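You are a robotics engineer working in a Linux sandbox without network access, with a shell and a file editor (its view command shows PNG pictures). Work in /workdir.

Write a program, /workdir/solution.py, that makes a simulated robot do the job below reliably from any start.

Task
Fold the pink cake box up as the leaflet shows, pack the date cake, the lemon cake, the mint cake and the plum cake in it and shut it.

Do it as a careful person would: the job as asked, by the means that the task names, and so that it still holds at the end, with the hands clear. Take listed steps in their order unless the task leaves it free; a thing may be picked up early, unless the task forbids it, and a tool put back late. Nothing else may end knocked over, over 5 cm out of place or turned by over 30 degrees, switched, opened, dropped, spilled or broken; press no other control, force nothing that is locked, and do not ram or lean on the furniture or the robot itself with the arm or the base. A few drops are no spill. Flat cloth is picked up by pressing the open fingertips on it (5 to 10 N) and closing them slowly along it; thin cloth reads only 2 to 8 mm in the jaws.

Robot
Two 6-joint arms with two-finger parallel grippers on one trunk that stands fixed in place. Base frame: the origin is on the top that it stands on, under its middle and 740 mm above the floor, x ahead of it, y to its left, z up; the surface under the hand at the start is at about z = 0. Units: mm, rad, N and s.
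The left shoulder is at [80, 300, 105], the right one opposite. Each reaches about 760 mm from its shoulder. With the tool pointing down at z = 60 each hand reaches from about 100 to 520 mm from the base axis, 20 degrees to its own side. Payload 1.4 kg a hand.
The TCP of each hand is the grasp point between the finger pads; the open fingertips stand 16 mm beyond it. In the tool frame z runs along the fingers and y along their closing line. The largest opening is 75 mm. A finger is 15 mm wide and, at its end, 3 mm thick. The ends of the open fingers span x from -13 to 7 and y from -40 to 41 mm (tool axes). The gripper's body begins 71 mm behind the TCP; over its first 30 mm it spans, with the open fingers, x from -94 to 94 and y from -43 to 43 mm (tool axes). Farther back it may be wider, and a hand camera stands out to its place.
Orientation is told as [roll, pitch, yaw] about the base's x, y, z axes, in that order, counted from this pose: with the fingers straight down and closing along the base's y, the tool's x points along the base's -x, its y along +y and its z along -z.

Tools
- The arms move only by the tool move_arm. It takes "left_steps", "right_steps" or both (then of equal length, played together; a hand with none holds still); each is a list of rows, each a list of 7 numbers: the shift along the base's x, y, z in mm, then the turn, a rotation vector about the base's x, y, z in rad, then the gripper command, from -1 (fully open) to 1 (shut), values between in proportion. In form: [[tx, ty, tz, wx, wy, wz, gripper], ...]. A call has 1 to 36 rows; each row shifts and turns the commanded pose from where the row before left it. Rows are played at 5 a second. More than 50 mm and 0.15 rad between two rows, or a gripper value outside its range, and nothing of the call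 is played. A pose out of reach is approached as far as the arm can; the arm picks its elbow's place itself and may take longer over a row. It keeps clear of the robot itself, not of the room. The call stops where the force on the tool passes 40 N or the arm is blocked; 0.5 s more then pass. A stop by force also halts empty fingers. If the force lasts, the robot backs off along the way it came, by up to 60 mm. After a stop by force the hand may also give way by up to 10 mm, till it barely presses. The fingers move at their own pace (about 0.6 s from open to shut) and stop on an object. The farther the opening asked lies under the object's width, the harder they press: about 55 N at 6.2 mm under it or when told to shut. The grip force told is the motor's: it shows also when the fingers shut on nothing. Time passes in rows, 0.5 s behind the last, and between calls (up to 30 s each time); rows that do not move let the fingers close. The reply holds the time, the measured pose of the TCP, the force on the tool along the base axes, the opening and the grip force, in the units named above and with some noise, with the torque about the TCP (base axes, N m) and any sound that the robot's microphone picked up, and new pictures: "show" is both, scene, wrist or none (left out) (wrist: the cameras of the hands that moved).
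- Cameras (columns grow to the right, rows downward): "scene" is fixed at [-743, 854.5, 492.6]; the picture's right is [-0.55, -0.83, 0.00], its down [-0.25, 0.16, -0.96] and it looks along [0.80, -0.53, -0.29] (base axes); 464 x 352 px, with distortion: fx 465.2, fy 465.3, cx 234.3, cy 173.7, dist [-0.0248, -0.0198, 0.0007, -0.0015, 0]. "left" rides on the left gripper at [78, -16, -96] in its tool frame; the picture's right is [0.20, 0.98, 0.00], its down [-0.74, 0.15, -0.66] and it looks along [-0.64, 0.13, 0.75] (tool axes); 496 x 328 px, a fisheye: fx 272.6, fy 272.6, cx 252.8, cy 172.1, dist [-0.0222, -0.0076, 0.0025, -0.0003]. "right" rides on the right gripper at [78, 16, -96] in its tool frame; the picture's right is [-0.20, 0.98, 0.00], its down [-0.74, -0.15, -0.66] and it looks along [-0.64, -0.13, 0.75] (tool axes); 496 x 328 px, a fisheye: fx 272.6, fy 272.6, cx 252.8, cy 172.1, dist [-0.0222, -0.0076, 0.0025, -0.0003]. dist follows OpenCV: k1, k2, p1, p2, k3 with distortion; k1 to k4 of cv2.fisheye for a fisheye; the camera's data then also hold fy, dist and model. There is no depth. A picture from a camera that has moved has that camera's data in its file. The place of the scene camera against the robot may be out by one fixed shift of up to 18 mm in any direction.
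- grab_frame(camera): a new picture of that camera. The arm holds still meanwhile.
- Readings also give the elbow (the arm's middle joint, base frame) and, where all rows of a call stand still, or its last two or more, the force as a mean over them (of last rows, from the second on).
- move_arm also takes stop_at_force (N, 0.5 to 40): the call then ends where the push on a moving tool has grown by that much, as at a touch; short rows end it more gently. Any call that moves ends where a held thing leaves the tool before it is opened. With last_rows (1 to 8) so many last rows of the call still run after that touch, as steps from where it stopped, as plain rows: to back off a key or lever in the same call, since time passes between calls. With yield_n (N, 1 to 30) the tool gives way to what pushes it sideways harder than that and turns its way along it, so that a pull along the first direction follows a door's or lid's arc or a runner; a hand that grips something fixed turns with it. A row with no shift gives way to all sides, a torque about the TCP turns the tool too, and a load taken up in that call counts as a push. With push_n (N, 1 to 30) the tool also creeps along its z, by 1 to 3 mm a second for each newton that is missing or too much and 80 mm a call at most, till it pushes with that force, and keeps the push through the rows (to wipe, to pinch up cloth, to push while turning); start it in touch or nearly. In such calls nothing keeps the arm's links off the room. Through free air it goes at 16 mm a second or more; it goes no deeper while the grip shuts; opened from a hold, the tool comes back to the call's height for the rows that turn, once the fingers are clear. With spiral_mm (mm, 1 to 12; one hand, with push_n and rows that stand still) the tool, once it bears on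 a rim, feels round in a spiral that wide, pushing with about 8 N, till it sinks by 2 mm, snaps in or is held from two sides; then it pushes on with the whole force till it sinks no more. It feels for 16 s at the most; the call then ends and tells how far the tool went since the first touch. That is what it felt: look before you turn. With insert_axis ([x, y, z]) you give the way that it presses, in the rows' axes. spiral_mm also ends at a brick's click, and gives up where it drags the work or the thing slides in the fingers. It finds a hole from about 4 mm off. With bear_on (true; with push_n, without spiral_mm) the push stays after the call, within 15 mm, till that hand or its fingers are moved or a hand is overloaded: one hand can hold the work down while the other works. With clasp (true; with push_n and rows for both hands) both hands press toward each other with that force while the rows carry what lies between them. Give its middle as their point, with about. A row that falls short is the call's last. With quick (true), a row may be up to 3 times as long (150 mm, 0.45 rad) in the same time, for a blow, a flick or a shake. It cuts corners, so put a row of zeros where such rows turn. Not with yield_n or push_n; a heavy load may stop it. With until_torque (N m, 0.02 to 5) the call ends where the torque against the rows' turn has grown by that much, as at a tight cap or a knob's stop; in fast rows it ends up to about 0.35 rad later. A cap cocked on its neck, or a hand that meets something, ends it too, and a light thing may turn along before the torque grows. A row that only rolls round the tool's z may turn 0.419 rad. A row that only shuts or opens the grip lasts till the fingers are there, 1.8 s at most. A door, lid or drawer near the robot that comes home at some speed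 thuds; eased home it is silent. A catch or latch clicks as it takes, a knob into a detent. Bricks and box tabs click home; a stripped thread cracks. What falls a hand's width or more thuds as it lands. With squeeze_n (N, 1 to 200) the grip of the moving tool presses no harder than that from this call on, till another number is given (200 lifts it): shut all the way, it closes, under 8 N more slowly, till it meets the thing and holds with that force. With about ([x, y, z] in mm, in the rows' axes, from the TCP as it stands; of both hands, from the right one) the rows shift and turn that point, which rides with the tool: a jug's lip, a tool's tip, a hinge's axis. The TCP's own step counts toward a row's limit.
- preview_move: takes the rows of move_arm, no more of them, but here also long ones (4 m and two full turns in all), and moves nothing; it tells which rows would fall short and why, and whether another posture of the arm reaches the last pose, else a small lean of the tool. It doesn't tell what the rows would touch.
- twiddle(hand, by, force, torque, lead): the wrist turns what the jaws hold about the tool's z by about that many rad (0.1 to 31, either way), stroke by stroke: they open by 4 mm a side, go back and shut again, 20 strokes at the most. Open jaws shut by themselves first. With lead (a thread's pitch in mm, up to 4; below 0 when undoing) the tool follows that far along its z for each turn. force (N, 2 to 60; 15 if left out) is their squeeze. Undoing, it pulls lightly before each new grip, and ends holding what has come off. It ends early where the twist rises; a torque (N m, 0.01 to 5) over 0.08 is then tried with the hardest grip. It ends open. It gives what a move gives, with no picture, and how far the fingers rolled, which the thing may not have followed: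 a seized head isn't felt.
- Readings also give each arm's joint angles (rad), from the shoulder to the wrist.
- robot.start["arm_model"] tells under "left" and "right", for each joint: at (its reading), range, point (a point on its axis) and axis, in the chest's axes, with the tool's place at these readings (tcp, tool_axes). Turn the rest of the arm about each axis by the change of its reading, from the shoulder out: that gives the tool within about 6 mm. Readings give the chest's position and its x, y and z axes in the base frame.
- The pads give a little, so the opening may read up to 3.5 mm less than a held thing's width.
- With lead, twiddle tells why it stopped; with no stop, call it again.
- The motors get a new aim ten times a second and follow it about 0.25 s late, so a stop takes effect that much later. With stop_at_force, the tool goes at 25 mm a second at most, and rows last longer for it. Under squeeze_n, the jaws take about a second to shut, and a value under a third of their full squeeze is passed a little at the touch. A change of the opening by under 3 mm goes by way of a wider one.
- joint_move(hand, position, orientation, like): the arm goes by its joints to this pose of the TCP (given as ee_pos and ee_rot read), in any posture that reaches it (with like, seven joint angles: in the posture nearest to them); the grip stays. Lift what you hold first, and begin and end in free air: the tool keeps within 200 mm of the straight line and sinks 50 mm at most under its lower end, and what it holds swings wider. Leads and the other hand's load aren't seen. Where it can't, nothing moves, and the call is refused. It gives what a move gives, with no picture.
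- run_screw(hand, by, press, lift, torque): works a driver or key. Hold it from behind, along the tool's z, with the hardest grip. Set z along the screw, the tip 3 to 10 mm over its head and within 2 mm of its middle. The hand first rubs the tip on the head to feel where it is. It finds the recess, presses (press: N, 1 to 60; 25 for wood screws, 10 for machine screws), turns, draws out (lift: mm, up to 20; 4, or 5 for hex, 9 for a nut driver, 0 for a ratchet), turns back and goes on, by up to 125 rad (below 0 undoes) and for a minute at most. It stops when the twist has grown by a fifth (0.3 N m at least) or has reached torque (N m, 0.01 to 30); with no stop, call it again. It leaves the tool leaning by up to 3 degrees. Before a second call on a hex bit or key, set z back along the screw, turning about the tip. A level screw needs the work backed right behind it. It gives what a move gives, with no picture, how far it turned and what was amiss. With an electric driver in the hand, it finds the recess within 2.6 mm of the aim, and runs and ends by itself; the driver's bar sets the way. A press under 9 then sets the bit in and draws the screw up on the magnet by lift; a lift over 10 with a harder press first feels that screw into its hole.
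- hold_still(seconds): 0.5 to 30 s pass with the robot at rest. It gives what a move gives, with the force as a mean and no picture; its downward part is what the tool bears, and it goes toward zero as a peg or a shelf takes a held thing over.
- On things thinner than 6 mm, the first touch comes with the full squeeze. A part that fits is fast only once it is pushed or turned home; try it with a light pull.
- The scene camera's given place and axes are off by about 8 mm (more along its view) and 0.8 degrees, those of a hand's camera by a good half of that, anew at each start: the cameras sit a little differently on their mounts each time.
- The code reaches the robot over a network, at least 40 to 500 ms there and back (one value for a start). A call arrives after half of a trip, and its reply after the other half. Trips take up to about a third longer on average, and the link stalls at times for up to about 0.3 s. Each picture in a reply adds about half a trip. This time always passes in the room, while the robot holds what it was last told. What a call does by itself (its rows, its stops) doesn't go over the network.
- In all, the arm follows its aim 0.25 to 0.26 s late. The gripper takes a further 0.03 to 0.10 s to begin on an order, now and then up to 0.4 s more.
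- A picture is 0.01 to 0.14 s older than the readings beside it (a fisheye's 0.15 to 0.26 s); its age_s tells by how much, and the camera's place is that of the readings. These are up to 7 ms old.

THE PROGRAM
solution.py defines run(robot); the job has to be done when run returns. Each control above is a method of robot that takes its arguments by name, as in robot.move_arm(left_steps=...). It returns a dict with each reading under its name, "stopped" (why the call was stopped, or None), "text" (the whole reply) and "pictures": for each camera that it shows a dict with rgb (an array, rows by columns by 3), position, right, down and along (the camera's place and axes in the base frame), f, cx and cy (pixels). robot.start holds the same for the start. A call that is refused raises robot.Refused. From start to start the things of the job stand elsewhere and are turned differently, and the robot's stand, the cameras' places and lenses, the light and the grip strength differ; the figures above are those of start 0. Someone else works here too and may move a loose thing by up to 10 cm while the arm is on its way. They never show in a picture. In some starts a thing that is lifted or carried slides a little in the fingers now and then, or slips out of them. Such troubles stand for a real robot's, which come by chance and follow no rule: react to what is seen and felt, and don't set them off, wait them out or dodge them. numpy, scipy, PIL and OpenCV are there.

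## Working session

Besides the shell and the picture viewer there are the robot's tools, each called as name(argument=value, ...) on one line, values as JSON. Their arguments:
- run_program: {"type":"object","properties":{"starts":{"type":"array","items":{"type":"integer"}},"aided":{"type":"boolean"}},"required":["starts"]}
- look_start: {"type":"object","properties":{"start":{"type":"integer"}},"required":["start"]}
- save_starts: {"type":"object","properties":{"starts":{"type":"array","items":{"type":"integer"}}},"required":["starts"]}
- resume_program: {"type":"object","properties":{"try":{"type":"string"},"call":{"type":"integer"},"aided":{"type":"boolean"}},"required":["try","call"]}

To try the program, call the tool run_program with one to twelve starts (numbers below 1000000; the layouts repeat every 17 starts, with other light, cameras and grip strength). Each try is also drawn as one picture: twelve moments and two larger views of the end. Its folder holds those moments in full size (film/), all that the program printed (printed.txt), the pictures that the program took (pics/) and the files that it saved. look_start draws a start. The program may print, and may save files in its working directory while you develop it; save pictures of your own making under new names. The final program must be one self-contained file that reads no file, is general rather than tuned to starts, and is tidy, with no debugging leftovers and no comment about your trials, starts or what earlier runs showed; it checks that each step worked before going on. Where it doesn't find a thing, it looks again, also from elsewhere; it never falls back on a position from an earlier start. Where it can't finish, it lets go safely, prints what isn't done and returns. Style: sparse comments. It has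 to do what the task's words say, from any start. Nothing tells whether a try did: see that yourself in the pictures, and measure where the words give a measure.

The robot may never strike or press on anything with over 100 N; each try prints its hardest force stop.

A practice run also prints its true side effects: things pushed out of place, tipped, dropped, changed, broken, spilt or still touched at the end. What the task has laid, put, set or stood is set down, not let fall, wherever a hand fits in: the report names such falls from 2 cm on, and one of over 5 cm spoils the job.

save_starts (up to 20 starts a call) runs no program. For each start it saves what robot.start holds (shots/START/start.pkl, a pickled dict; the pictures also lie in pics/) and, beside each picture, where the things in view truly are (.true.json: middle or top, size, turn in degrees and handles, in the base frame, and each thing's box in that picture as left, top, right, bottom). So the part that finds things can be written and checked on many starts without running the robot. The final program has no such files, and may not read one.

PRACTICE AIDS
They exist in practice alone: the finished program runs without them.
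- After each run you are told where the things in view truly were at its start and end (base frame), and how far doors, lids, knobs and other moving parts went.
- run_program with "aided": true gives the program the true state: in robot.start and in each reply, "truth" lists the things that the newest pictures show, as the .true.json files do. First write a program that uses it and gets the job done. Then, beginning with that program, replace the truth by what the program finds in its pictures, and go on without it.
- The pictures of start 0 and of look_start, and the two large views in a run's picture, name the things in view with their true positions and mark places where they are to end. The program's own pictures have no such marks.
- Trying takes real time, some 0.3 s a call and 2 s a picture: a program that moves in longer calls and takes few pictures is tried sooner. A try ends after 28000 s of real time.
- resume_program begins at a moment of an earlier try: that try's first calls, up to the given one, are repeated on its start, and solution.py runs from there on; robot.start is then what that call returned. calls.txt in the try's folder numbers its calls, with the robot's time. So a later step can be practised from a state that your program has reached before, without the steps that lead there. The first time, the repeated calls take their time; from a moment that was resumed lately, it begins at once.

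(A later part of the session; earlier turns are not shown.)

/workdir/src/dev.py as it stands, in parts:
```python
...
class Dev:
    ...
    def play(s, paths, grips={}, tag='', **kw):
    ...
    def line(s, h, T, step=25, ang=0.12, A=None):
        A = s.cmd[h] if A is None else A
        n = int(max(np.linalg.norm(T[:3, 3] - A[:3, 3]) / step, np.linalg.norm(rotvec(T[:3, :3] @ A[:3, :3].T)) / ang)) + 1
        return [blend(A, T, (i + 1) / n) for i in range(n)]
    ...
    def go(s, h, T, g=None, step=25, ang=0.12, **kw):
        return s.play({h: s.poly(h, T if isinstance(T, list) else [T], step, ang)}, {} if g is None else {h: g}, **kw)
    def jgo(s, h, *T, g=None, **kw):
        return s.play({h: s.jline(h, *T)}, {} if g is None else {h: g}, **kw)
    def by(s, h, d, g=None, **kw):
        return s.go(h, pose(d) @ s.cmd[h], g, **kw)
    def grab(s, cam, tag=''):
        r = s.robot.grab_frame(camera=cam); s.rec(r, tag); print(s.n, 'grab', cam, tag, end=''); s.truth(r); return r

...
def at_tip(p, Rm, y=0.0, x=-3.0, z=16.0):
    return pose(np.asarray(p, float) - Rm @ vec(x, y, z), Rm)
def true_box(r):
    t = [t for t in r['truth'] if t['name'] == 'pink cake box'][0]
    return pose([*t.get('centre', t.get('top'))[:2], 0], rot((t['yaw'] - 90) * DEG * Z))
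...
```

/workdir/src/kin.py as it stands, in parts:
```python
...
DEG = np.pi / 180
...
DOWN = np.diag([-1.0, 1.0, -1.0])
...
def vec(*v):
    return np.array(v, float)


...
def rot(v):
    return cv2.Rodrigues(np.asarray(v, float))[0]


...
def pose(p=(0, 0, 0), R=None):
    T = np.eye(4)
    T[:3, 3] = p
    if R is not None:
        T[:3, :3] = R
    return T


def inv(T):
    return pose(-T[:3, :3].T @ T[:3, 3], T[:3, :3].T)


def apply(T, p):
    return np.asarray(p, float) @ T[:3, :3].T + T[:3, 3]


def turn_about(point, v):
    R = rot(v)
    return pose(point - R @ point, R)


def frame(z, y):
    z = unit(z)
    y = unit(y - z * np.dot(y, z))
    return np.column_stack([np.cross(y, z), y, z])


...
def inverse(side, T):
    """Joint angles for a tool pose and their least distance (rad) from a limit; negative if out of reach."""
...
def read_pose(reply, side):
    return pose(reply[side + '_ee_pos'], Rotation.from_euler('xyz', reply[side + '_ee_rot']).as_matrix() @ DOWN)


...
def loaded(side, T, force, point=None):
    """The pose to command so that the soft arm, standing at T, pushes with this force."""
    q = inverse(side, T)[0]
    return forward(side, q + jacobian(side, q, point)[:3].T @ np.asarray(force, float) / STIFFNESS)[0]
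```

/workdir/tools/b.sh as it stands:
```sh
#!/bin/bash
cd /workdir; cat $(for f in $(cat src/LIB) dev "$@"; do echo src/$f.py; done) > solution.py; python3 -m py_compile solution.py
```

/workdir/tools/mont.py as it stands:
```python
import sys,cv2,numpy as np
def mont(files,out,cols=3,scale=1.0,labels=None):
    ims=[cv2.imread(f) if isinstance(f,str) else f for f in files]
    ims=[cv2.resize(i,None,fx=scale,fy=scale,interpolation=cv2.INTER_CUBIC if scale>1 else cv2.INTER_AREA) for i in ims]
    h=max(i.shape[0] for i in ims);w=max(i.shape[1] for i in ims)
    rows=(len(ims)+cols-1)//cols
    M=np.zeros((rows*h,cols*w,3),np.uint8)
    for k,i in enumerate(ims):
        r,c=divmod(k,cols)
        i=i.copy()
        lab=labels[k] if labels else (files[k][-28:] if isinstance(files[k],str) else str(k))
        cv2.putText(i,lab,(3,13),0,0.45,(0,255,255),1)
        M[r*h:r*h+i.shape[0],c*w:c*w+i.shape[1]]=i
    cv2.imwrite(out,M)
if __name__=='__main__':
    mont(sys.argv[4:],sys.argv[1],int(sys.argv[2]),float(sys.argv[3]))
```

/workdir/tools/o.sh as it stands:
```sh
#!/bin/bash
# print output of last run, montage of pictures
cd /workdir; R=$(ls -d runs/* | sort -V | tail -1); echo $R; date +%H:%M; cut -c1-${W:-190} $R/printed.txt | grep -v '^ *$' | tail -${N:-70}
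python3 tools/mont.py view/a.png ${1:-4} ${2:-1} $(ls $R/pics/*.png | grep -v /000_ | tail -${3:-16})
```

run_program(starts=[7], aided=true)

```text
start 7: the program ran to its end; ended at 50 s after 19 calls; force stops 1, the hardest at 40 N; side effects: cake box right side is still touched; picture: runs/010_start7/film.png
truly, at the start (base frame, mm): pink cake box middle [223.0, 171.0, 2.0], turned 86.0 degrees; date cake middle [605.0, 178.0, 20.0], turned -116.0 degrees; pink cake box inside top [222.0, 171.0, 3.0], turned 86.0 degrees; lemon cake middle [560.0, 101.0, 20.0], turned -120.0 degrees; mint cake middle [637.0, 55.0, 20.0], turned -116.0 degrees; plum cake middle [683.0, 133.0, 20.0], turned -128.0 degrees; pink cake box right front ear middle [344.0, 268.0, 2.0], turned to -0.0 degrees (shut 90.0, open 0.0); pink cake box inner wall middle [388.0, 158.0, 2.0], turned to 0.0 degrees (shut 90.0, open 0.0); pink cake box wall top middle [361.0, 160.0, 2.0], turned to -0.0 degrees (shut 90.0, open 0.0); pink cake box front wall middle [334.0, 162.0, 2.0], turned to -0.0 degrees (shut 90.0, open 0.0); pink cake box right side middle [232.0, 276.0, 2.0], turned to 0.0 degrees (shut 90.0, open 0.0); pink cake box left front ear middle [327.0, 57.0, 2.0], turned to -0.0 degrees (shut 90.0, open 0.0); cake box leaflet middle [639.0, -145.0, 133.0], turned -179.0 degrees; pink cake box right back ear middle [122.0, 285.0, 2.0], turned to 0.0 degrees (shut 90.0, open 0.0); cake board middle [621.0, 117.0, 5.0], turned -120.0 degrees; pink cake box left side middle [215.0, 66.0, 2.0], turned to 0.0 degrees (shut 90.0, open 0.0)
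truly, at the end (base frame, mm): pink cake box middle [220.0, 116.0, 2.0], turned 82.0 degrees; date cake middle [605.0, 178.0, 20.0], turned -116.0 degrees; pink cake box inside top [218.0, 116.0, 3.0], turned 82.0 degrees; lemon cake middle [560.0, 101.0, 20.0], turned -120.0 degrees; mint cake middle [637.0, 55.0, 20.0], turned -116.0 degrees; plum cake middle [683.0, 133.0, 20.0], turned -128.0 degrees; pink cake box right side middle [234.0, 220.0, 1.0], turned to -0.1 degrees (shut 90.0, open 0.0); pink cake box right front ear middle [345.0, 205.0, 2.0], turned to 0.2 degrees (shut 90.0, open 0.0); pink cake box front wall middle [330.0, 101.0, 2.0], turned to 0.1 degrees (shut 90.0, open 0.0); pink cake box back wall middle [110.0, 130.0, 2.0], turned to -0.0 degrees (shut 90.0, open 0.0); pink cake box left side middle [206.0, 11.0, 2.0], turned to 0.3 degrees (shut 90.0, open 0.0); pink cake box wall top middle [357.0, 97.0, 2.0], turned to -0.0 degrees (shut 90.0, open 0.0); pink cake box right back ear middle [125.0, 235.0, 2.0], turned to 0.1 degrees (shut 90.0, open 0.0); pink cake box inner wall middle [384.0, 94.0, 2.0], turned to -0.0 degrees (shut 90.0, open 0.0); pink cake box left back ear middle [97.0, 25.0, 2.0], turned to 0.1 degrees (shut 90.0, open 0.0); pink cake box left front ear middle [318.0, -4.0, 2.0], turned to 0.3 degrees (shut 90.0, open 0.0)
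truly, parts that move: pink cake box right front ear turns from 90 (shut) to 0 (open) degrees: -0 at the start, -0 to 0.2 on the way, 0.2 at the end; pink cake box inner wall turns from 90 (shut) to 0 (open) degrees: 0 at the start, 0 to 0 on the way, -0 at the end; pink cake box wall top turns from 90 (shut) to 0 (open) degrees: -0 at the start, -0 to -0 on the way, -0 at the end; pink cake box front wall turns from 90 (shut) to 0 (open) degrees: -0 at the start, -0 to 0.2 on the way, 0.1 at the end; pink cake box right side turns from 90 (shut) to 0 (open) degrees: 0 at the start, -0.1 to 0.7 on the way, -0.1 at the end; pink cake box left front ear turns from 90 (shut) to 0 (open) degrees: -0 at the start, -0 to 0.3 on the way, 0.3 at the end; pink cake box right back ear turns from 90 (shut) to 0 (open) degrees: 0 at the start, 0 to 0.1 on the way, 0.1 at the end; pink cake box left side turns from 90 (shut) to 0 (open) degrees: 0 at the start, 0 to 0.3 on the way, 0.3 at the end
```

```bash
cd /workdir; W=230 tools/o.sh 4 0.7
```

```text
runs/010_start7
21:35
1  r p [199.2 -60.8 120.1] dp [-0.8 -0.8  0.1] dq [-0.1 -0.4  0.5 -0.3 -0.3 -0.3] F [-1.7, -2.7, -2.0] o 0.0 
2  r p [232.4 133.3  63.5] dp [ 0.5 -0.9  9.1] dq [-0.3 -1.  -0.5  1.  -0.5  0.5] F [-0.1, 0.3, 0.5] o 0.0 
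3  r p [231.1 125.5  10.5] dp [40.2 94.7 82.1] dq [ -0.2  -7.3  -5.2 -12.4   0.4  -0.5] F [-0.3, -2.0, 23.8] o 0.0 
4  l p [247.6 278.4  50. ] dp [ 0.2  2.3 -1.1] dq [-0.3  0.8 -0.3  0.2  0.6  0.2] F [2.3, 0.5, 0.3] o 75.1 
5  l p [248.  260.5  21.6] dp [  7.5  51.9 -11.5] dq [-1.9 -0.1 -0.5  0.6 15.6 -3.6] F [0.9, 12.4, 2.4] o 75.1 
6  l p [248.4 265.1  21.7] dp [0. 0. 0.] dq [-0.1 -0.  -0.   0.   0.   0.1] F [-0.3, -0.2, 0.9] o 75.1 stopped in row 2 (right hand): the force on the tool passed its limit at 40 N (the readings are from after the stop); the comma
7  l p [247.  284.9  30.9] dp [-1.4 -5.1 -3.2] dq [-0.1  0.6  0.5 -0.6 -1.6  0.7] F [1.8, -1.0, -0.2] o 75.1 
    box [223.0, 167.0, 2.0] 85.0 tilt 0
8  l p [245.  274.1  47.7] dp [-2.4 -2.  -3.4] dq [-0.8  0.4  0.7 -0.5 -1.5 -0. ] F [0.1, 0.4, -1.0] o 75.1 
9  l p [247.9 252.1  23.8] dp [ 7.4 43.5 -9.3] dq [-2.3 -0.2 -0.5  0.6 12.6 -2.8] F [2.6, 12.2, 5.9] o 75.1 
10  l p [244.8 255.6  31.8] dp [-1.6 -6.6 -1.9] dq [-0.2  0.3  0.1 -0.2 -2.4  0.7] F [0.1, -0.1, -0.2] o 75.1 
11  l p [250.2 284.9  34.9] dp [ 1.8 -5.1  0.8] dq [-0.1 -0.1 -0.1 -0.2 -1.8  0.8] F [0.1, -1.0, -0.2] o 75.1 
    box [220.0, 128.0, 2.0] 83.0 tilt 0
12  l p [245.  275.2  46.5] dp [-2.4 -0.9 -4.6] dq [-1.1  0.6  0.9 -0.6 -1.7 -0.2] F [-0.7, 0.9, -1.0] o 75.1 
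13  l p [245.2 224.1  29.2] dp [ 4.7 15.5 -3.9] dq [-1.5  0.  -0.3  0.   3.8 -1.1] F [1.1, 4.0, 0.0] o 75.1 
14  l p [243.2 247.   37.6] dp [-2.6 -6.5 -3.1] dq [-0.2 -0.   0.5 -0.6 -2.4  0.7] F [0.5, -0.7, -0.4] o 75.1 
15  l p [249.1 285.9  36.2] dp [ 0.7 -4.1  2.1] dq [-0.1 -0.4 -0.2  0.1 -1.4  0.7] F [1.0, -0.1, 1.0] o 75.1 
    box [220.0, 123.0, 2.0] 83.0 tilt 0
16  l p [244.4 274.4  46.6] dp [-3.  -1.7 -4.5] dq [-0.8  0.8  0.8 -0.3 -1.7 -0. ] F [-0.6, 0.9, -2.5] o 75.1 
17  l p [242.1 219.8  31.9] dp [ 1.6 11.2 -1.2] dq [-1.5 -0.2 -0.2  0.6  2.3 -0.8] F [0.7, 3.9, 1.2] o 75.1 
18  l p [263.9 202.1  24.4] dp [ 18.8 -40.6 -20.9] dq [ -1.7  -0.9   2.5 -12.1 -11.6  -0.4] F [1.9, 12.2, -1.0] o 75.1  left hand out of reach, approached as far as the arm can: row 6 (row 6: the arm would meet the other arm; shor
19  l p [266.5 207.5  36. ] dp [ 18.1 -82.5   1.9] dq [  2.4   3.4   2.5  -9.7 -24.9  10.1] F [-0.3, 1.0, 13.8] o 74.5 
    box [220.0, 116.0, 2.0] 82.0 tilt 0
```

```bash
cd /workdir; cat > src/t4.py <<'E'

def main(d):
    B = true_box(d.r)
    def P(roll, F=0, z=1.5):
        Rm = rot(-roll * DEG * X) @ DOWN
        p = vec(20, 106, z)
        return loaded(L, B @ at_tip(p, Rm), -F * Z, apply(B, p))
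    d.jgo(L, P(10, 0, 30), show='wrist')
    d.go(L, P(10, 12, 7), step=4)
    for roll in [*range(10, -7, -1), *range(-6, 11, 1)]:
        r = d.go(L, P(roll, 12, 1.5 + abs(roll - 2) * .65), step=4)
        T = inv(B) @ read_pose(r, L)
        print('   ROLL', roll, round(-np.arcsin(T[2, 1]) / DEG, 2), apply(T, [[-3, -37.5, 16], [-3, 37.5, 16]]).ravel(), r['left_moment'], r['left_ft_force'])
E
tools/b.sh t4
```

```text
(no output)
```

run_program(starts=[7], aided=true)

```text
start 7: the program ran to its end; ended at 38 s after 36 calls; force stops 0; side effects: none; picture: runs/011_start7/film.png
truly, at the start (base frame, mm): pink cake box middle [223.0, 171.0, 2.0], turned 86.0 degrees; date cake middle [605.0, 178.0, 20.0], turned -116.0 degrees; pink cake box inside top [222.0, 171.0, 3.0], turned 86.0 degrees; lemon cake middle [560.0, 101.0, 20.0], turned -120.0 degrees; mint cake middle [637.0, 55.0, 20.0], turned -116.0 degrees; plum cake middle [683.0, 133.0, 20.0], turned -128.0 degrees; pink cake box right front ear middle [344.0, 268.0, 2.0], turned to -0.0 degrees (shut 90.0, open 0.0); pink cake box inner wall middle [388.0, 158.0, 2.0], turned to 0.0 degrees (shut 90.0, open 0.0); pink cake box wall top middle [361.0, 160.0, 2.0], turned to -0.0 degrees (shut 90.0, open 0.0); pink cake box front wall middle [334.0, 162.0, 2.0], turned to -0.0 degrees (shut 90.0, open 0.0); pink cake box right side middle [232.0, 276.0, 2.0], turned to 0.0 degrees (shut 90.0, open 0.0); pink cake box left front ear middle [327.0, 57.0, 2.0], turned to -0.0 degrees (shut 90.0, open 0.0); cake box leaflet middle [639.0, -145.0, 133.0], turned -179.0 degrees; pink cake box right back ear middle [122.0, 285.0, 2.0], turned to 0.0 degrees (shut 90.0, open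 0.0); cake board middle [621.0, 117.0, 5.0], turned -120.0 degrees; pink cake box left side middle [215.0, 66.0, 2.0], turned to 0.0 degrees (shut 90.0, open 0.0)
truly, at the end (base frame, mm): pink cake box middle [223.0, 171.0, 2.0], turned 85.0 degrees; date cake middle [605.0, 178.0, 20.0], turned -116.0 degrees; pink cake box inside top [222.0, 171.0, 3.0], turned 85.0 degrees; lemon cake middle [560.0, 101.0, 20.0], turned -120.0 degrees; mint cake middle [637.0, 55.0, 20.0], turned -116.0 degrees; plum cake middle [683.0, 133.0, 20.0], turned -128.0 degrees; pink cake box right side middle [232.0, 276.0, 2.0], turned to 0.0 degrees (shut 90.0, open 0.0); pink cake box right front ear middle [344.0, 267.0, 2.0], turned to 0.0 degrees (shut 90.0, open 0.0); pink cake box right back ear middle [122.0, 285.0, 2.0], turned to 0.0 degrees (shut 90.0, open 0.0); pink cake box front wall middle [334.0, 162.0, 2.0], turned to 0.0 degrees (shut 90.0, open 0.0); pink cake box wall top middle [361.0, 160.0, 2.0], turned to -0.0 degrees (shut 90.0, open 0.0); pink cake box back wall middle [113.0, 180.0, 2.0], turned to 0.0 degrees (shut 90.0, open 0.0); pink cake box inner wall middle [388.0, 158.0, 2.0], turned to -0.0 degrees (shut 90.0, open 0.0); pink cake box left side middle [215.0, 66.0, 2.0], turned to -0.0 degrees (shut 90.0, open 0.0); pink cake box left front ear middle [327.0, 57.0, 2.0], turned to -0.0 degrees (shut 90.0, open 0.0); pink cake box left back ear middle [105.0, 74.0, 2.0], turned to 0.0 degrees (shut 90.0, open 0.0)
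truly, parts that move: pink cake box right front ear turns from 90 (shut) to 0 (open) degrees: -0 at the start, -0 to -0 on the way, 0 at the end; pink cake box inner wall turns from 90 (shut) to 0 (open) degrees: 0 at the start, 0 to 0 on the way, -0 at the end; pink cake box wall top turns from 90 (shut) to 0 (open) degrees: -0 at the start, -0 to -0 on the way, -0 at the end; pink cake box front wall turns from 90 (shut) to 0 (open) degrees: -0 at the start, -0 to -0 on the way, 0 at the end; pink cake box right side turns from 90 (shut) to 0 (open) degrees: 0 at the start, 0 to 0 on the way, 0 at the end; pink cake box left front ear turns from 90 (shut) to 0 (open) degrees: -0 at the start, -0 to -0 on the way, -0 at the end; pink cake box right back ear turns from 90 (shut) to 0 (open) degrees: 0 at the start, 0 to 0 on the way, 0 at the end; pink cake box left side turns from 90 (shut) to 0 (open) degrees: 0 at the start, 0 to 0 on the way, -0 at the end
```

```bash
cd /workdir; N=100 W=230 tools/o.sh 4 0.7 | grep ROLL
```

```text
   ROLL 10 8.82 [ 21.6  72.4  11.9  22.  146.5   0.3] [0.36, 0.05, -0.05] [0.3, -1.2, 10.8]
   ROLL 9 8.37 [ 22.2  72.2  11.3  22.1 146.4   0.4] [0.34, 0.08, -0.01] [1.2, -0.8, 10.1]
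   ROLL 8 7.62 [ 22.1  71.8  10.4  22.1 146.1   0.5] [0.32, 0.03, -0.05] [0.3, -0.9, 11.3]
   ROLL 7 6.36 [ 22.1  71.5   8.6  22.2 146.    0.3] [0.29, 0.07, -0.04] [0.2, -0.5, 10.4]
   ROLL 6 5.44 [ 22.8  71.5   7.3  22.4 146.2   0.2] [0.38, 0.08, -0.01] [1.4, -2.2, 9.9]
   ROLL 5 4.41 [ 22.3  71.    6.   22.3 145.8   0.3] [0.33, 0.09, -0.02] [1.3, -2.0, 10.2]
   ROLL 4 3.5 [ 22.4  70.7   4.9  22.4 145.6   0.4] [0.33, 0.05, 0.04] [0.5, -0.7, 8.7]
   ROLL 3 2.92 [ 22.4  70.9   4.2  22.4 145.8   0.4] [0.31, 0.06, -0.02] [0.5, -1.9, 9.2]
   ROLL 2 1.78 [ 22.5  70.9   2.7  22.5 145.9   0.4] [0.37, 0.05, -0.03] [0.7, -0.6, 11.7]
   ROLL 1 1.43 [ 22.4  70.9   2.4  22.4 145.9   0.5] [-0.41, 0.03, -0.05] [0.0, 3.4, 11.8]
   ROLL 0 0.57 [ 22.5  71.    2.4  22.6 146.    1.6] [-0.56, 0.03, 0.0] [0.6, 4.3, 13.1]
   ROLL -1 -0.4 [ 22.3  70.9   2.6  22.7 145.9   3.1] [-0.5, 0.0, -0.03] [-0.2, 4.2, 12.9]
   ROLL -2 -1.6 [ 22.6  71.1   2.6  22.9 146.1   4.7] [-0.58, 0.06, 0.0] [0.8, 3.1, 14.7]
   ROLL -3 -2.64 [ 22.4  71.    2.7  22.8 145.9   6.2] [-0.5, 0.04, -0.03] [-0.4, 4.1, 13.4]
   ROLL -4 -3.49 [ 22.3  70.7   2.7  22.7 145.6   7.2] [-0.44, 0.02, -0.02] [-1.0, 3.4, 11.5]
   ROLL -5 -4.53 [ 22.2  70.9   2.8  22.7 145.6   8.7] [-0.53, 0.02, -0.05] [0.3, 3.8, 13.5]
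   ROLL -6 -5.79 [ 22.4  70.4   2.9  22.9 145.   10.5] [-0.53, 0.03, -0.02] [0.4, 4.9, 13.5]
   ROLL -6 -5.79 [ 22.4  70.4   2.9  22.9 145.   10.5] [-0.46, -0.02, -0.03] [-0.2, 4.2, 12.6]
   ROLL -5 -5.5 [ 22.4  70.4   3.   22.8 145.1  10.2] [-0.35, 0.03, 0.0] [0.6, 1.2, 11.0]
   ROLL -4 -4.64 [ 22.6  71.1   2.8  22.9 145.9   8.9] [-0.29, 0.06, -0.01] [-0.3, 2.2, 9.3]
   ROLL -3 -3.9 [ 22.6  71.1   2.8  22.8 145.9   7.9] [-0.35, 0.05, 0.03] [1.5, 0.9, 11.3]
   ROLL -2 -2.69 [ 22.5  70.9   2.8  22.8 145.8   6.3] [-0.36, 0.07, 0.02] [1.6, 1.8, 11.5]
   ROLL -1 -1.38 [ 22.6  71.1   2.8  22.8 146.1   4.6] [-0.36, 0.12, 0.03] [1.6, 0.8, 11.2]
   ROLL 0 -0.69 [ 22.5  71.    2.8  22.8 146.    3.7] [-0.34, 0.07, 0.02] [2.2, 0.4, 10.9]
   ROLL 1 0.52 [ 22.6  71.2   2.9  22.8 146.2   2.2] [-0.36, 0.09, 0.07] [0.5, 1.4, 10.0]
   ROLL 2 1.2 [ 22.5  70.8   2.7  22.7 145.8   1.1] [-0.34, 0.08, 0.04] [0.3, 1.7, 11.4]
   ROLL 3 1.78 [ 22.6  71.2   2.8  22.7 146.2   0.5] [0.11, 0.05, -0.01] [2.0, -0.3, 11.1]
   ROLL 4 2.52 [ 22.6  71.4   3.7  22.6 146.3   0.4] [0.52, -0.03, 0.02] [0.0, -3.3, 11.3]
   ROLL 5 3.09 [ 22.4  71.4   4.4  22.4 146.3   0.3] [0.49, -0.01, 0.04] [-1.4, -2.0, 12.2]
   ROLL 6 4.41 [ 22.7  71.6   6.2  22.7 146.4   0.4] [0.58, 0.02, 0.0] [0.6, -2.7, 13.6]
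   ROLL 7 5.21 [ 22.7  71.7   7.2  22.6 146.4   0.4] [0.55, -0.01, 0.0] [-0.6, -2.0, 13.4]
   ROLL 8 6.13 [ 22.6  71.7   8.2  22.6 146.3   0.2] [0.54, -0.01, 0.03] [-0.2, -3.4, 13.7]
   ROLL 9 7.22 [ 22.8  71.6   9.6  22.6 146.    0.1] [0.6, -0.05, 0.0] [0.3, -3.4, 15.4]
   ROLL 10 7.91 [ 22.6  71.8  10.5  22.5 146.1   0.2] [0.44, 0.01, 0.01] [-1.4, -2.8, 11.3]
```

```bash
cd /workdir; cat > src/t4.py <<'E'

def main(d):
    B = true_box(d.r)
    def P(roll, o, F=0, z=3.0, yp=68):
        Rm = rot(-roll * DEG * X) @ DOWN
        p = vec(20, yp, z)
        return loaded(L, B @ at_tip(p, Rm, -o / 2), -F * Z, apply(B, p))
    def rep(r):
        T = inv(B) @ read_pose(r, L); o = r['left_opening'] / 2
        print('   ROLL', round(-np.arcsin(T[2, 1]) / DEG, 2), apply(T, [[-3, -o, 16], [-3, o, 16]]).ravel(), r['left_moment'], r['left_grip_force'])
    o = 66
    d.jgo(L, P(4, o, 0, 30), g=1 - o / 37.5)
    rep(d.go(L, [P(4, o, 0, 5), P(4, o, 10, 4), P(3, o, 20)], step=4))
    rep(d.play({L: [P(3, 62, 20)] * 5}, {L: 1}, squeeze_n=15, show='wrist'))
    def A(a):
        e = vec(81.5 - 68 + 48 * np.cos(a * DEG), 48 * np.sin(a * DEG) - 3)
        return P(-np.arctan2(e[1], e[0]) / DEG, np.linalg.norm(e), 20)
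    a0 = 0
    for a in [5, 15, 25, 35, 45, 55]:
        rep(d.play({L: [A(b) for b in np.linspace(a0, a, 3)[1:]]}, show='wrist')); a0 = a
    rep(d.by(L, [0, 0, 40], g=-1, show='both'))
E
tools/b.sh t4
```

```text
(no output)
```

run_program(starts=[7], aided=true)

```text
start 7: the program ran to its end; ended at 19 s after 10 calls; force stops 0; side effects: cake box is still touched; picture: runs/012_start7/film.png
truly, at the start (base frame, mm): pink cake box middle [223.0, 171.0, 2.0], turned 86.0 degrees; date cake middle [605.0, 178.0, 20.0], turned -116.0 degrees; pink cake box inside top [222.0, 171.0, 3.0], turned 86.0 degrees; lemon cake middle [560.0, 101.0, 20.0], turned -120.0 degrees; mint cake middle [637.0, 55.0, 20.0], turned -116.0 degrees; plum cake middle [683.0, 133.0, 20.0], turned -128.0 degrees; pink cake box right front ear middle [344.0, 268.0, 2.0], turned to -0.0 degrees (shut 90.0, open 0.0); pink cake box inner wall middle [388.0, 158.0, 2.0], turned to 0.0 degrees (shut 90.0, open 0.0); pink cake box wall top middle [361.0, 160.0, 2.0], turned to -0.0 degrees (shut 90.0, open 0.0); pink cake box front wall middle [334.0, 162.0, 2.0], turned to -0.0 degrees (shut 90.0, open 0.0); pink cake box right side middle [232.0, 276.0, 2.0], turned to 0.0 degrees (shut 90.0, open 0.0); pink cake box left front ear middle [327.0, 57.0, 2.0], turned to -0.0 degrees (shut 90.0, open 0.0); cake box leaflet middle [639.0, -145.0, 133.0], turned -179.0 degrees; pink cake box right back ear middle [122.0, 285.0, 2.0], turned to 0.0 degrees (shut 90.0, open 0.0); cake board middle [621.0, 117.0, 5.0], turned -120.0 degrees; pink cake box left side middle [215.0, 66.0, 2.0], turned to 0.0 degrees (shut 90.0, open 0.0)
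truly, at the end (base frame, mm): pink cake box middle [221.0, 149.0, 2.0], turned 82.0 degrees; date cake middle [605.0, 178.0, 20.0], turned -116.0 degrees; pink cake box inside top [219.0, 149.0, 3.0], turned 82.0 degrees; lemon cake middle [560.0, 101.0, 20.0], turned -120.0 degrees; mint cake middle [637.0, 55.0, 20.0], turned -116.0 degrees; plum cake middle [683.0, 133.0, 20.0], turned -128.0 degrees; pink cake box right side middle [235.0, 253.0, 6.0], turned to 10.6 degrees (shut 90.0, open 0.0); pink cake box right front ear middle [347.0, 237.0, 6.0], turned to 0.0 degrees (shut 90.0, open 0.0); pink cake box right back ear middle [126.0, 268.0, 6.0], turned to 0.0 degrees (shut 90.0, open 0.0); pink cake box front wall middle [331.0, 133.0, 2.0], turned to 0.0 degrees (shut 90.0, open 0.0); pink cake box wall top middle [358.0, 130.0, 2.0], turned to -0.0 degrees (shut 90.0, open 0.0); pink cake box back wall middle [111.0, 164.0, 2.0], turned to 0.0 degrees (shut 90.0, open 0.0); pink cake box inner wall middle [385.0, 126.0, 2.0], turned to -0.0 degrees (shut 90.0, open 0.0); pink cake box left side middle [207.0, 44.0, 2.0], turned to 0.0 degrees (shut 90.0, open 0.0); pink cake box left front ear middle [318.0, 29.0, 2.0], turned to 0.2 degrees (shut 90.0, open 0.0); pink cake box right lid wing middle [17.0, 273.0, 2.0], turned to 0.0 degrees (shut 90.0, open 0.0)
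truly, parts that move: pink cake box right front ear turns from 90 (shut) to 0 (open) degrees: -0 at the start, -0 to -0 on the way, 0 at the end; pink cake box inner wall turns from 90 (shut) to 0 (open) degrees: 0 at the start, 0 to 0 on the way, -0 at the end; pink cake box wall top turns from 90 (shut) to 0 (open) degrees: -0 at the start, -0 to -0 on the way, -0 at the end; pink cake box front wall turns from 90 (shut) to 0 (open) degrees: -0 at the start, -0 to 0.1 on the way, 0 at the end; pink cake box right side turns from 90 (shut) to 0 (open) degrees: 0 at the start, 0 to 24.3 on the way, 10.6 at the end; pink cake box left front ear turns from 90 (shut) to 0 (open) degrees: -0 at the start, -0 to 0.2 on the way, 0.2 at the end; pink cake box right back ear turns from 90 (shut) to 0 (open) degrees: 0 at the start, 0 to 0 on the way, 0 at the end; pink cake box left side turns from 90 (shut) to 0 (open) degrees: 0 at the start, 0 to 0 on the way, 0 at the end
```

```bash
cd /workdir; N=100 W=230 tools/o.sh 4 0.7
```

```text
runs/012_start7
21:39
1  l p [249.2 273.6  43.8] dp [2.1 2.  0.1] dq [-0.2  0.7 -0.6  0.2  0.5  0.1] F [1.5, 0.1, 0.4] o 66.0 
2  l p [248.7 274.8  17.1] dp [  2.2 -11.4  19.1] dq [ 0.1 -2.4 -2.8  4.4 -3.5  0.5] F [0.1, -0.2, 19.9] o 65.6 
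   ROLL 1.49 [ 21.5  72.1   2.   21.4 137.7   0.3] [-0.1, 0.08, 0.09] 0.0
3  l p [248.5 273.8  17.2] dp [ 2.3 -9.9 19.2] dq [-0.3 -2.4 -2.8  4.3 -3.5  0.1] F [-0.4, 1.0, 20.1] o 58.8 
    box [223.0, 174.0, 2.0] 86.0 tilt 0
   ROLL 1.72 [ 21.4  74.5   2.1  21.3 133.2   0.3] [-0.45, 0.08, 0.0] 15.9
4  l p [248.6 272.7  19.2] dp [ 2.8 -5.7 18.6] dq [-0.7 -2.5 -2.6  4.  -3.  -1. ] F [1.2, 3.0, 21.7] o 58.5 
    box [223.0, 174.0, 2.0] 86.0 tilt 0, right side:4
   ROLL -1.72 [ 21.5  74.5   2.3  21.6 132.9   4.1] [-0.78, 0.05, 0.04] 14.3
5  l p [248.8 269.7  23.7] dp [ 1.8  2.  19.8] dq [-0.8 -3.  -2.3  4.2 -0.5 -1.9] F [-0.8, 4.5, 20.3] o 58.1 
    box [223.0, 174.0, 2.0] 86.0 tilt 0, right side:14
   ROLL -9.51 [ 21.9  74.2   3.2  22.1 131.5  12.8] [-0.82, -0.03, 0.07] 11.1
6  l p [249.  266.1  27.8] dp [-1.1 11.  22.9] dq [-0.7 -2.4 -2.7  6.   2.1 -2.5] F [0.4, 2.5, 19.0] o 56.1 
    box [223.0, 174.0, 2.0] 86.0 tilt 0, right side:24
   ROLL -17.59 [ 22.1  74.8   4.1  22.5 128.2  21. ] [-0.63, 0.1, -0.07] 9.9
7  l p [249.2 256.2  26.1] dp [-5.3 15.5 23.1] dq [-0.3 -2.  -2.1  6.8  3.1 -2.3] F [-0.3, 1.0, 16.4] o 32.0 
    box [224.0, 173.0, 2.0] 86.0 tilt 0, right side:11
   ROLL -24.41 [ 23.4  78.9   4.9  23.2 108.   18.2] [-0.23, 0.1, 0.07] 0.1
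8  l p [250.  242.8  19.5] dp [-9.1 17.5 21.7] dq [-0.2 -2.  -1.   6.8  2.9 -2. ] F [-1.3, 0.5, 11.9] o 0.0 
    box [225.0, 177.0, 2.0] 86.0 tilt 0, right side:11
   ROLL -29.9 [25.1 81.6  5.7 25.1 81.6  5.7] [0.05, 0.1, -0.04] 23.6
9  l p [250.  240.1  19. ] dp [-13.1  29.8  30.2] dq [-0.4 -2.2 -0.2  9.   4.9 -3. ] F [-0.8, 2.5, 11.7] o 0.0 
    box [225.0, 177.0, 2.0] 86.0 tilt 0, right side:11
   ROLL -38.36 [25.4 80.8  6.6 25.4 80.8  6.6] [0.07, 0.08, 0.0] 24.0
10  l p [249.5 237.9  43.4] dp [-13.6  27.6  14.6] dq [-0.5  0.4  0.5  6.5  4.1 -1.8] F [-0.7, 2.3, 3.9] o 74.5 
    box [221.0, 149.0, 2.0] 82.0 tilt 0, right side:11
   ROLL -38.25 [ 26.8  49.5   7.9  22.7 107.8  54. ] [-0.04, 0.05, -0.04] 0.0
```

View /workdir/view/a.png

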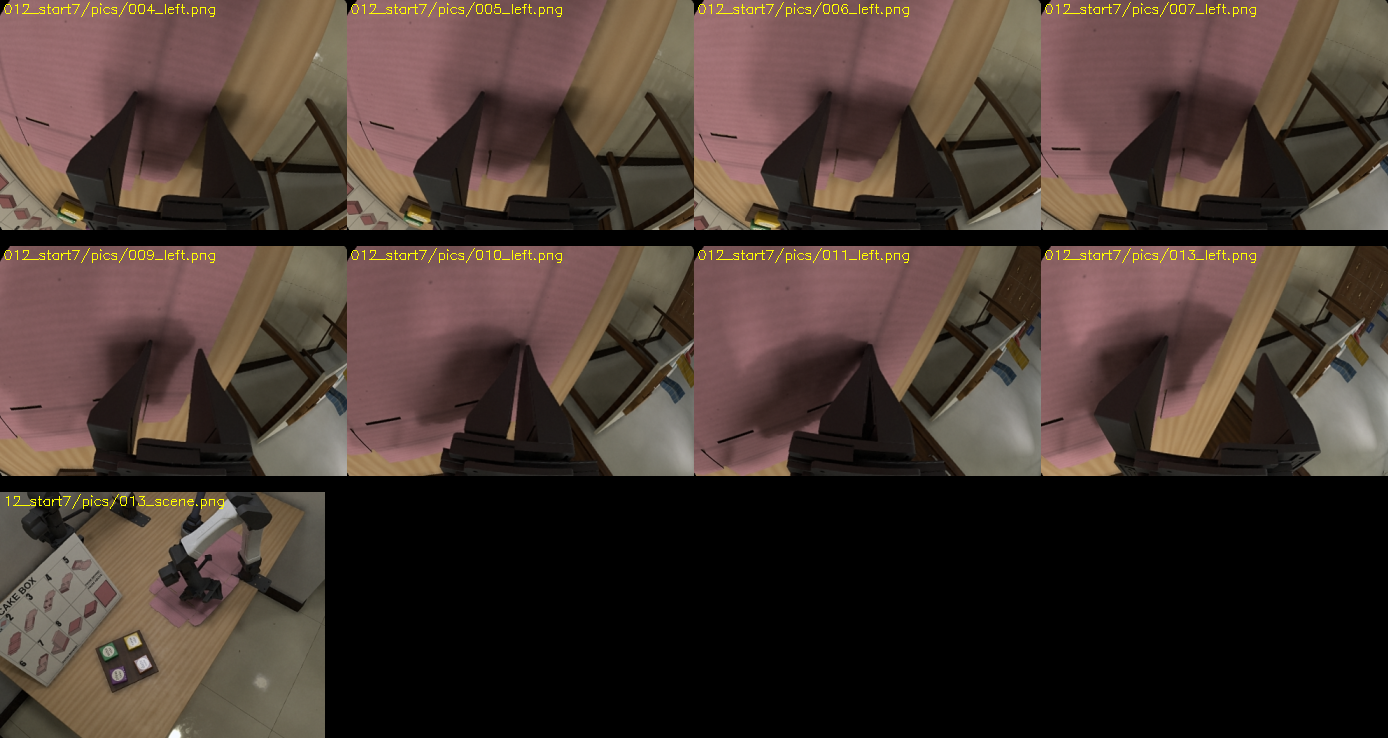

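```bash
cd /workdir; cat > src/box.py <<'E'


CARD = 3.0


def both_ways(half):
    return half + [(x, -y) for x, y in half[::-1]]


def blank_panels():
    """name: (parent, point on its crease, direction away from the parent, outline), all in the flat blank."""
    panels = {
        'base': (None, (0, 0), (1, 0), both_ways([(-86.5, 81.5), (86.5, 81.5)])),
        'front': ('base', (86.5, 0), (1, 0), both_ways([(86.5, 81.5), (134, 81.5)])),
        'top': ('front', (134, 0), (1, 0), both_ways([(134, 73), (141.5, 73)])),
        'inner': ('top', (141.5, 0), (1, 0), both_ways([(141.5, 73), (187, 73)])),
        'back': ('base', (-86.5, 0), (-1, 0), both_ways([(-135, 81.5), (-86.5, 81.5)])),
        'lid': ('back', (-135, 0), (-1, 0), both_ways([(-297, 77.5), (-135, 77.5)])),
        'tuck': ('lid', (-297, 0), (-1, 0), both_ways([(-337, 62), (-297, 71)])),
    }
    for s, mark in (1, '+'), (-1, '-'):
        for name, parent, point, out, outline in (
                ('side', 'base', (0, 81.5), (0, 1), [(-83, 81.5), (-83, 129.5), (83, 129.5), (83, 81.5)]),
                ('fear', 'side' + mark, (83, 106), (1, 0), [(83, 83.5), (83, 128), (125, 128), (141, 118), (141, 83.5)]),
                ('bear', 'side' + mark, (-83, 106), (-1, 0), [(-138, 83.5), (-138, 118), (-122, 128), (-83, 128), (-83, 83.5)]),
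                ('wing', 'lid', (-216, 77.5), (0, 1), [(-289, 77.5), (-274, 116), (-185, 116), (-160, 108), (-141, 87), (-141, 77.5)])):
            panels[name + mark] = (parent, (point[0], s * point[1]), (out[0], s * out[1]), [(x, s * y) for x, y in outline][::s])
    return panels


PANELS = blank_panels()


def panel_frames(angles):
    """Where each panel's points of the flat blank lie in the box's frame; angles in degrees."""
    frames = {None: np.eye(4)}
    for name, (parent, point, out, _) in PANELS.items():
        frames[name] = frames[parent] @ turn_about(vec(*point, CARD / 2), angles.get(name, 0) * DEG * vec(out[1], -out[0], 0))
    return frames


def crease(name, along=0.0):
    """Frame on the table under a crease of the flat blank, y away from the parent panel."""
    _, point, out, _ = PANELS[name]
    R = frame(Z, vec(*out, 0))
    return pose(vec(*point, 0) + along * R[:, 0], R)
E
echo kin cam box > src/LIB
cat > src/prim.py <<'E'

def G(o): return 1 - o / 37.5
def lean(t, flip):
    return rot(-t * DEG * X) @ rot(np.pi * flip * Z) @ DOWN
def pick_flip(H, h=L):
    return max((0, 1), key=lambda f: inverse(h, H @ at_tip([0, 20, 3], lean(10, f)))[1])
def rep(d, H, r, h=L):
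    T = inv(H) @ read_pose(r, h); o = r[h + '_opening'] / 2
    print('    lean', round(np.arctan2(-T[1, 2], -T[2, 2]) / DEG, 1), apply(T, [[-3, -o, 16], [-3, o, 16]]).ravel(), H[:3, :3].T @ r[h + '_moment'] * 100, H[:3, :3].T @ r[h + '_ft_force'], r[h + '_grip_force'])
    return r

def pry(d, H, w, top=35, h=L):
    f = pick_flip(H); sg = 1 - 2 * f; yp = -10
    def P(t, o, F=0, z=3.0):
        p = vec(0, yp, z)
        return loaded(h, H @ at_tip(p, lean(t, f), -sg * o / 2), -F * Z, apply(H, p))
    o = w - yp + 7
    d.jgo(h, P(4, o, 0, 70), g=G(o))
    rep(d, H, d.go(h, [P(4, o, 0, 10), P(5, o, 10, 4), P(3.5, o, 20)], step=10))
    rep(d, H, d.play({h: [P(3.5, w - yp, 20)] * 4}, {h: 1}, squeeze_n=18))
    def A(a, F=20, z=3):
        e = vec(-yp + w * np.cos(a * DEG), w * np.sin(a * DEG) - 3)
        return P(-np.arctan2(e[1], e[0]) / DEG, np.linalg.norm(e), F, z)
    path = [A(a) for a in np.linspace(3, top, 6)]
    rep(d, H, d.play({h: path + [A(top), A(top, 10), A(top, 0), A(top, 0, 10)]}, {h: [1] * 6 + [G(o)]}))
    return d.go(h, H @ at_tip([0, w + 20, 60], lean(20, f)), show='wrist')

def fold(d, H, w, top=108, t0=45, h=L):
    f = pick_flip(H); sg = 1 - 2 * f
    def A(a, r):
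        return H @ at_tip([0, r * np.cos(a * DEG), 1.5 + r * np.sin(a * DEG)], lean(90 - a, f))
    o = 40
    low = lambda y, z: H @ at_tip([0, y, z], lean(t0, f), sg * o / 2)
    d.go(h, [low(w + 15, 30), low(w + 15, 3)], g=G(o), step=12)
    rep(d, H, d.go(h, low(w - 14, 4), step=6, show='wrist'))
    r = w - 24
    rep(d, H, d.play({h: d.line(h, A(90 - t0, r), step=5)}, {h: np.linspace(G(o), 1, 6)[1:]}, squeeze_n=200))
    rep(d, H, d.play({h: [A(90 - t0, r)]}, {h: 1}, show='wrist'))
    rep(d, H, d.go(h, [A(a, r) for a in np.linspace(90 - t0, top, 12)], show='wrist'))
    d.go(h, A(90, r), g=G(25))
    return d.go(h, A(90, 80), show='wrist')
E
cat > src/t4.py <<'E'

def main(d):
    r = d.r
    for n in ['side+', 'side-']:
        r = pry(d, true_box(r) @ crease(n), 48)
        r = fold(d, true_box(r) @ crease(n), 48)
    d.grab('scene')
E
tools/b.sh prim t4
```

```text
(no output)
```

run_program(starts=[7], aided=true)

```text
start 7: the program ran to its end; ended at 51 s after 25 calls; force stops 0; side effects: none; picture: runs/013_start7/film.png
truly, at the start (base frame, mm): pink cake box middle [223.0, 171.0, 2.0], turned 86.0 degrees; date cake middle [605.0, 178.0, 20.0], turned -116.0 degrees; pink cake box inside top [222.0, 171.0, 3.0], turned 86.0 degrees; lemon cake middle [560.0, 101.0, 20.0], turned -120.0 degrees; mint cake middle [637.0, 55.0, 20.0], turned -116.0 degrees; plum cake middle [683.0, 133.0, 20.0], turned -128.0 degrees; pink cake box right front ear middle [344.0, 268.0, 2.0], turned to -0.0 degrees (shut 90.0, open 0.0); pink cake box inner wall middle [388.0, 158.0, 2.0], turned to 0.0 degrees (shut 90.0, open 0.0); pink cake box wall top middle [361.0, 160.0, 2.0], turned to -0.0 degrees (shut 90.0, open 0.0);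 pink cake box front wall middle [334.0, 162.0, 2.0], turned to -0.0 degrees (shut 90.0, open 0.0); pink cake box right side middle [232.0, 276.0, 2.0], turned to 0.0 degrees (shut 90.0, open 0.0); pink cake box left front ear middle [327.0, 57.0, 2.0], turned to -0.0 degrees (shut 90.0, open 0.0); cake box leaflet middle [639.0, -145.0, 133.0], turned -179.0 degrees; pink cake box right back ear middle [122.0, 285.0, 2.0], turned to 0.0 degrees (shut 90.0, open 0.0); cake board middle [621.0, 117.0, 5.0], turned -120.0 degrees; pink cake box left side middle [215.0, 66.0, 2.0], turned to 0.0 degrees (shut 90.0, open 0.0)
truly, at the end (base frame, mm): pink cake box middle [221.0, 136.0, 2.0], turned 84.0 degrees; date cake middle [605.0, 178.0, 20.0], turned -116.0 degrees; pink cake box inside top [219.0, 136.0, 3.0], turned 84.0 degrees; lemon cake middle [560.0, 101.0, 20.0], turned -120.0 degrees; mint cake middle [637.0, 55.0, 20.0], turned -116.0 degrees; plum cake middle [683.0, 133.0, 20.0], turned -128.0 degrees; pink cake box left side middle [210.0, 31.0, 4.0], turned to 6.6 degrees (shut 90.0, open 0.0); pink cake box left back ear middle [101.0, 42.0, 4.0], turned to 0.1 degrees (shut 90.0, open 0.0); pink cake box left front ear middle [322.0, 19.0, 4.0], turned to 0.2 degrees (shut 90.0, open 0.0); pink cake box back wall middle [111.0, 147.0, 2.0], turned to -0.0 degrees (shut 90.0, open 0.0); pink cake box front wall middle [331.0, 124.0, 2.0], turned to 0.2 degrees (shut 90.0, open 0.0); pink cake box wall top middle [358.0, 122.0, 2.0], turned to -0.0 degrees (shut 90.0, open 0.0); pink cake box right side middle [231.0, 236.0, 16.0], turned to 37.2 degrees (shut 90.0, open 0.0); pink cake box inner wall middle [385.0, 119.0, 2.0], turned to -0.0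 degrees (shut 90.0, open 0.0); pink cake box right back ear middle [121.0, 247.0, 16.0], turned to -0.2 degrees (shut 90.0, open 0.0); pink cake box left lid wing middle [-7.0, 63.0, 2.0], turned to 0.1 degrees (shut 90.0, open 0.0)
truly, parts that move: pink cake box right front ear turns from 90 (shut) to 0 (open) degrees: -0 at the start, -0 to -0 on the way, 0 at the end; pink cake box inner wall turns from 90 (shut) to 0 (open) degrees: 0 at the start, 0 to 0 on the way, -0 at the end; pink cake box wall top turns from 90 (shut) to 0 (open) degrees: -0 at the start, -0 to -0 on the way, -0 at the end; pink cake box front wall turns from 90 (shut) to 0 (open) degrees: -0 at the start, -0 to 0.3 on the way, 0.2 at the end; pink cake box right side turns from 90 (shut) to 0 (open) degrees: 0 at the start, 0 to 80.4 on the way, 37.2 at the end; pink cake box left front ear turns from 90 (shut) to 0 (open) degrees: -0 at the start, -0 to 0.2 on the way, 0.2 at the end; pink cake box right back ear turns from 90 (shut) to 0 (open) degrees: 0 at the start, -11.7 to 0.1 on the way, -0.2 at the end; pink cake box left side turns from 90 (shut) to 0 (open) degrees: 0 at the start, 0 to 6.6 on the way, 6.6 at the end
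```

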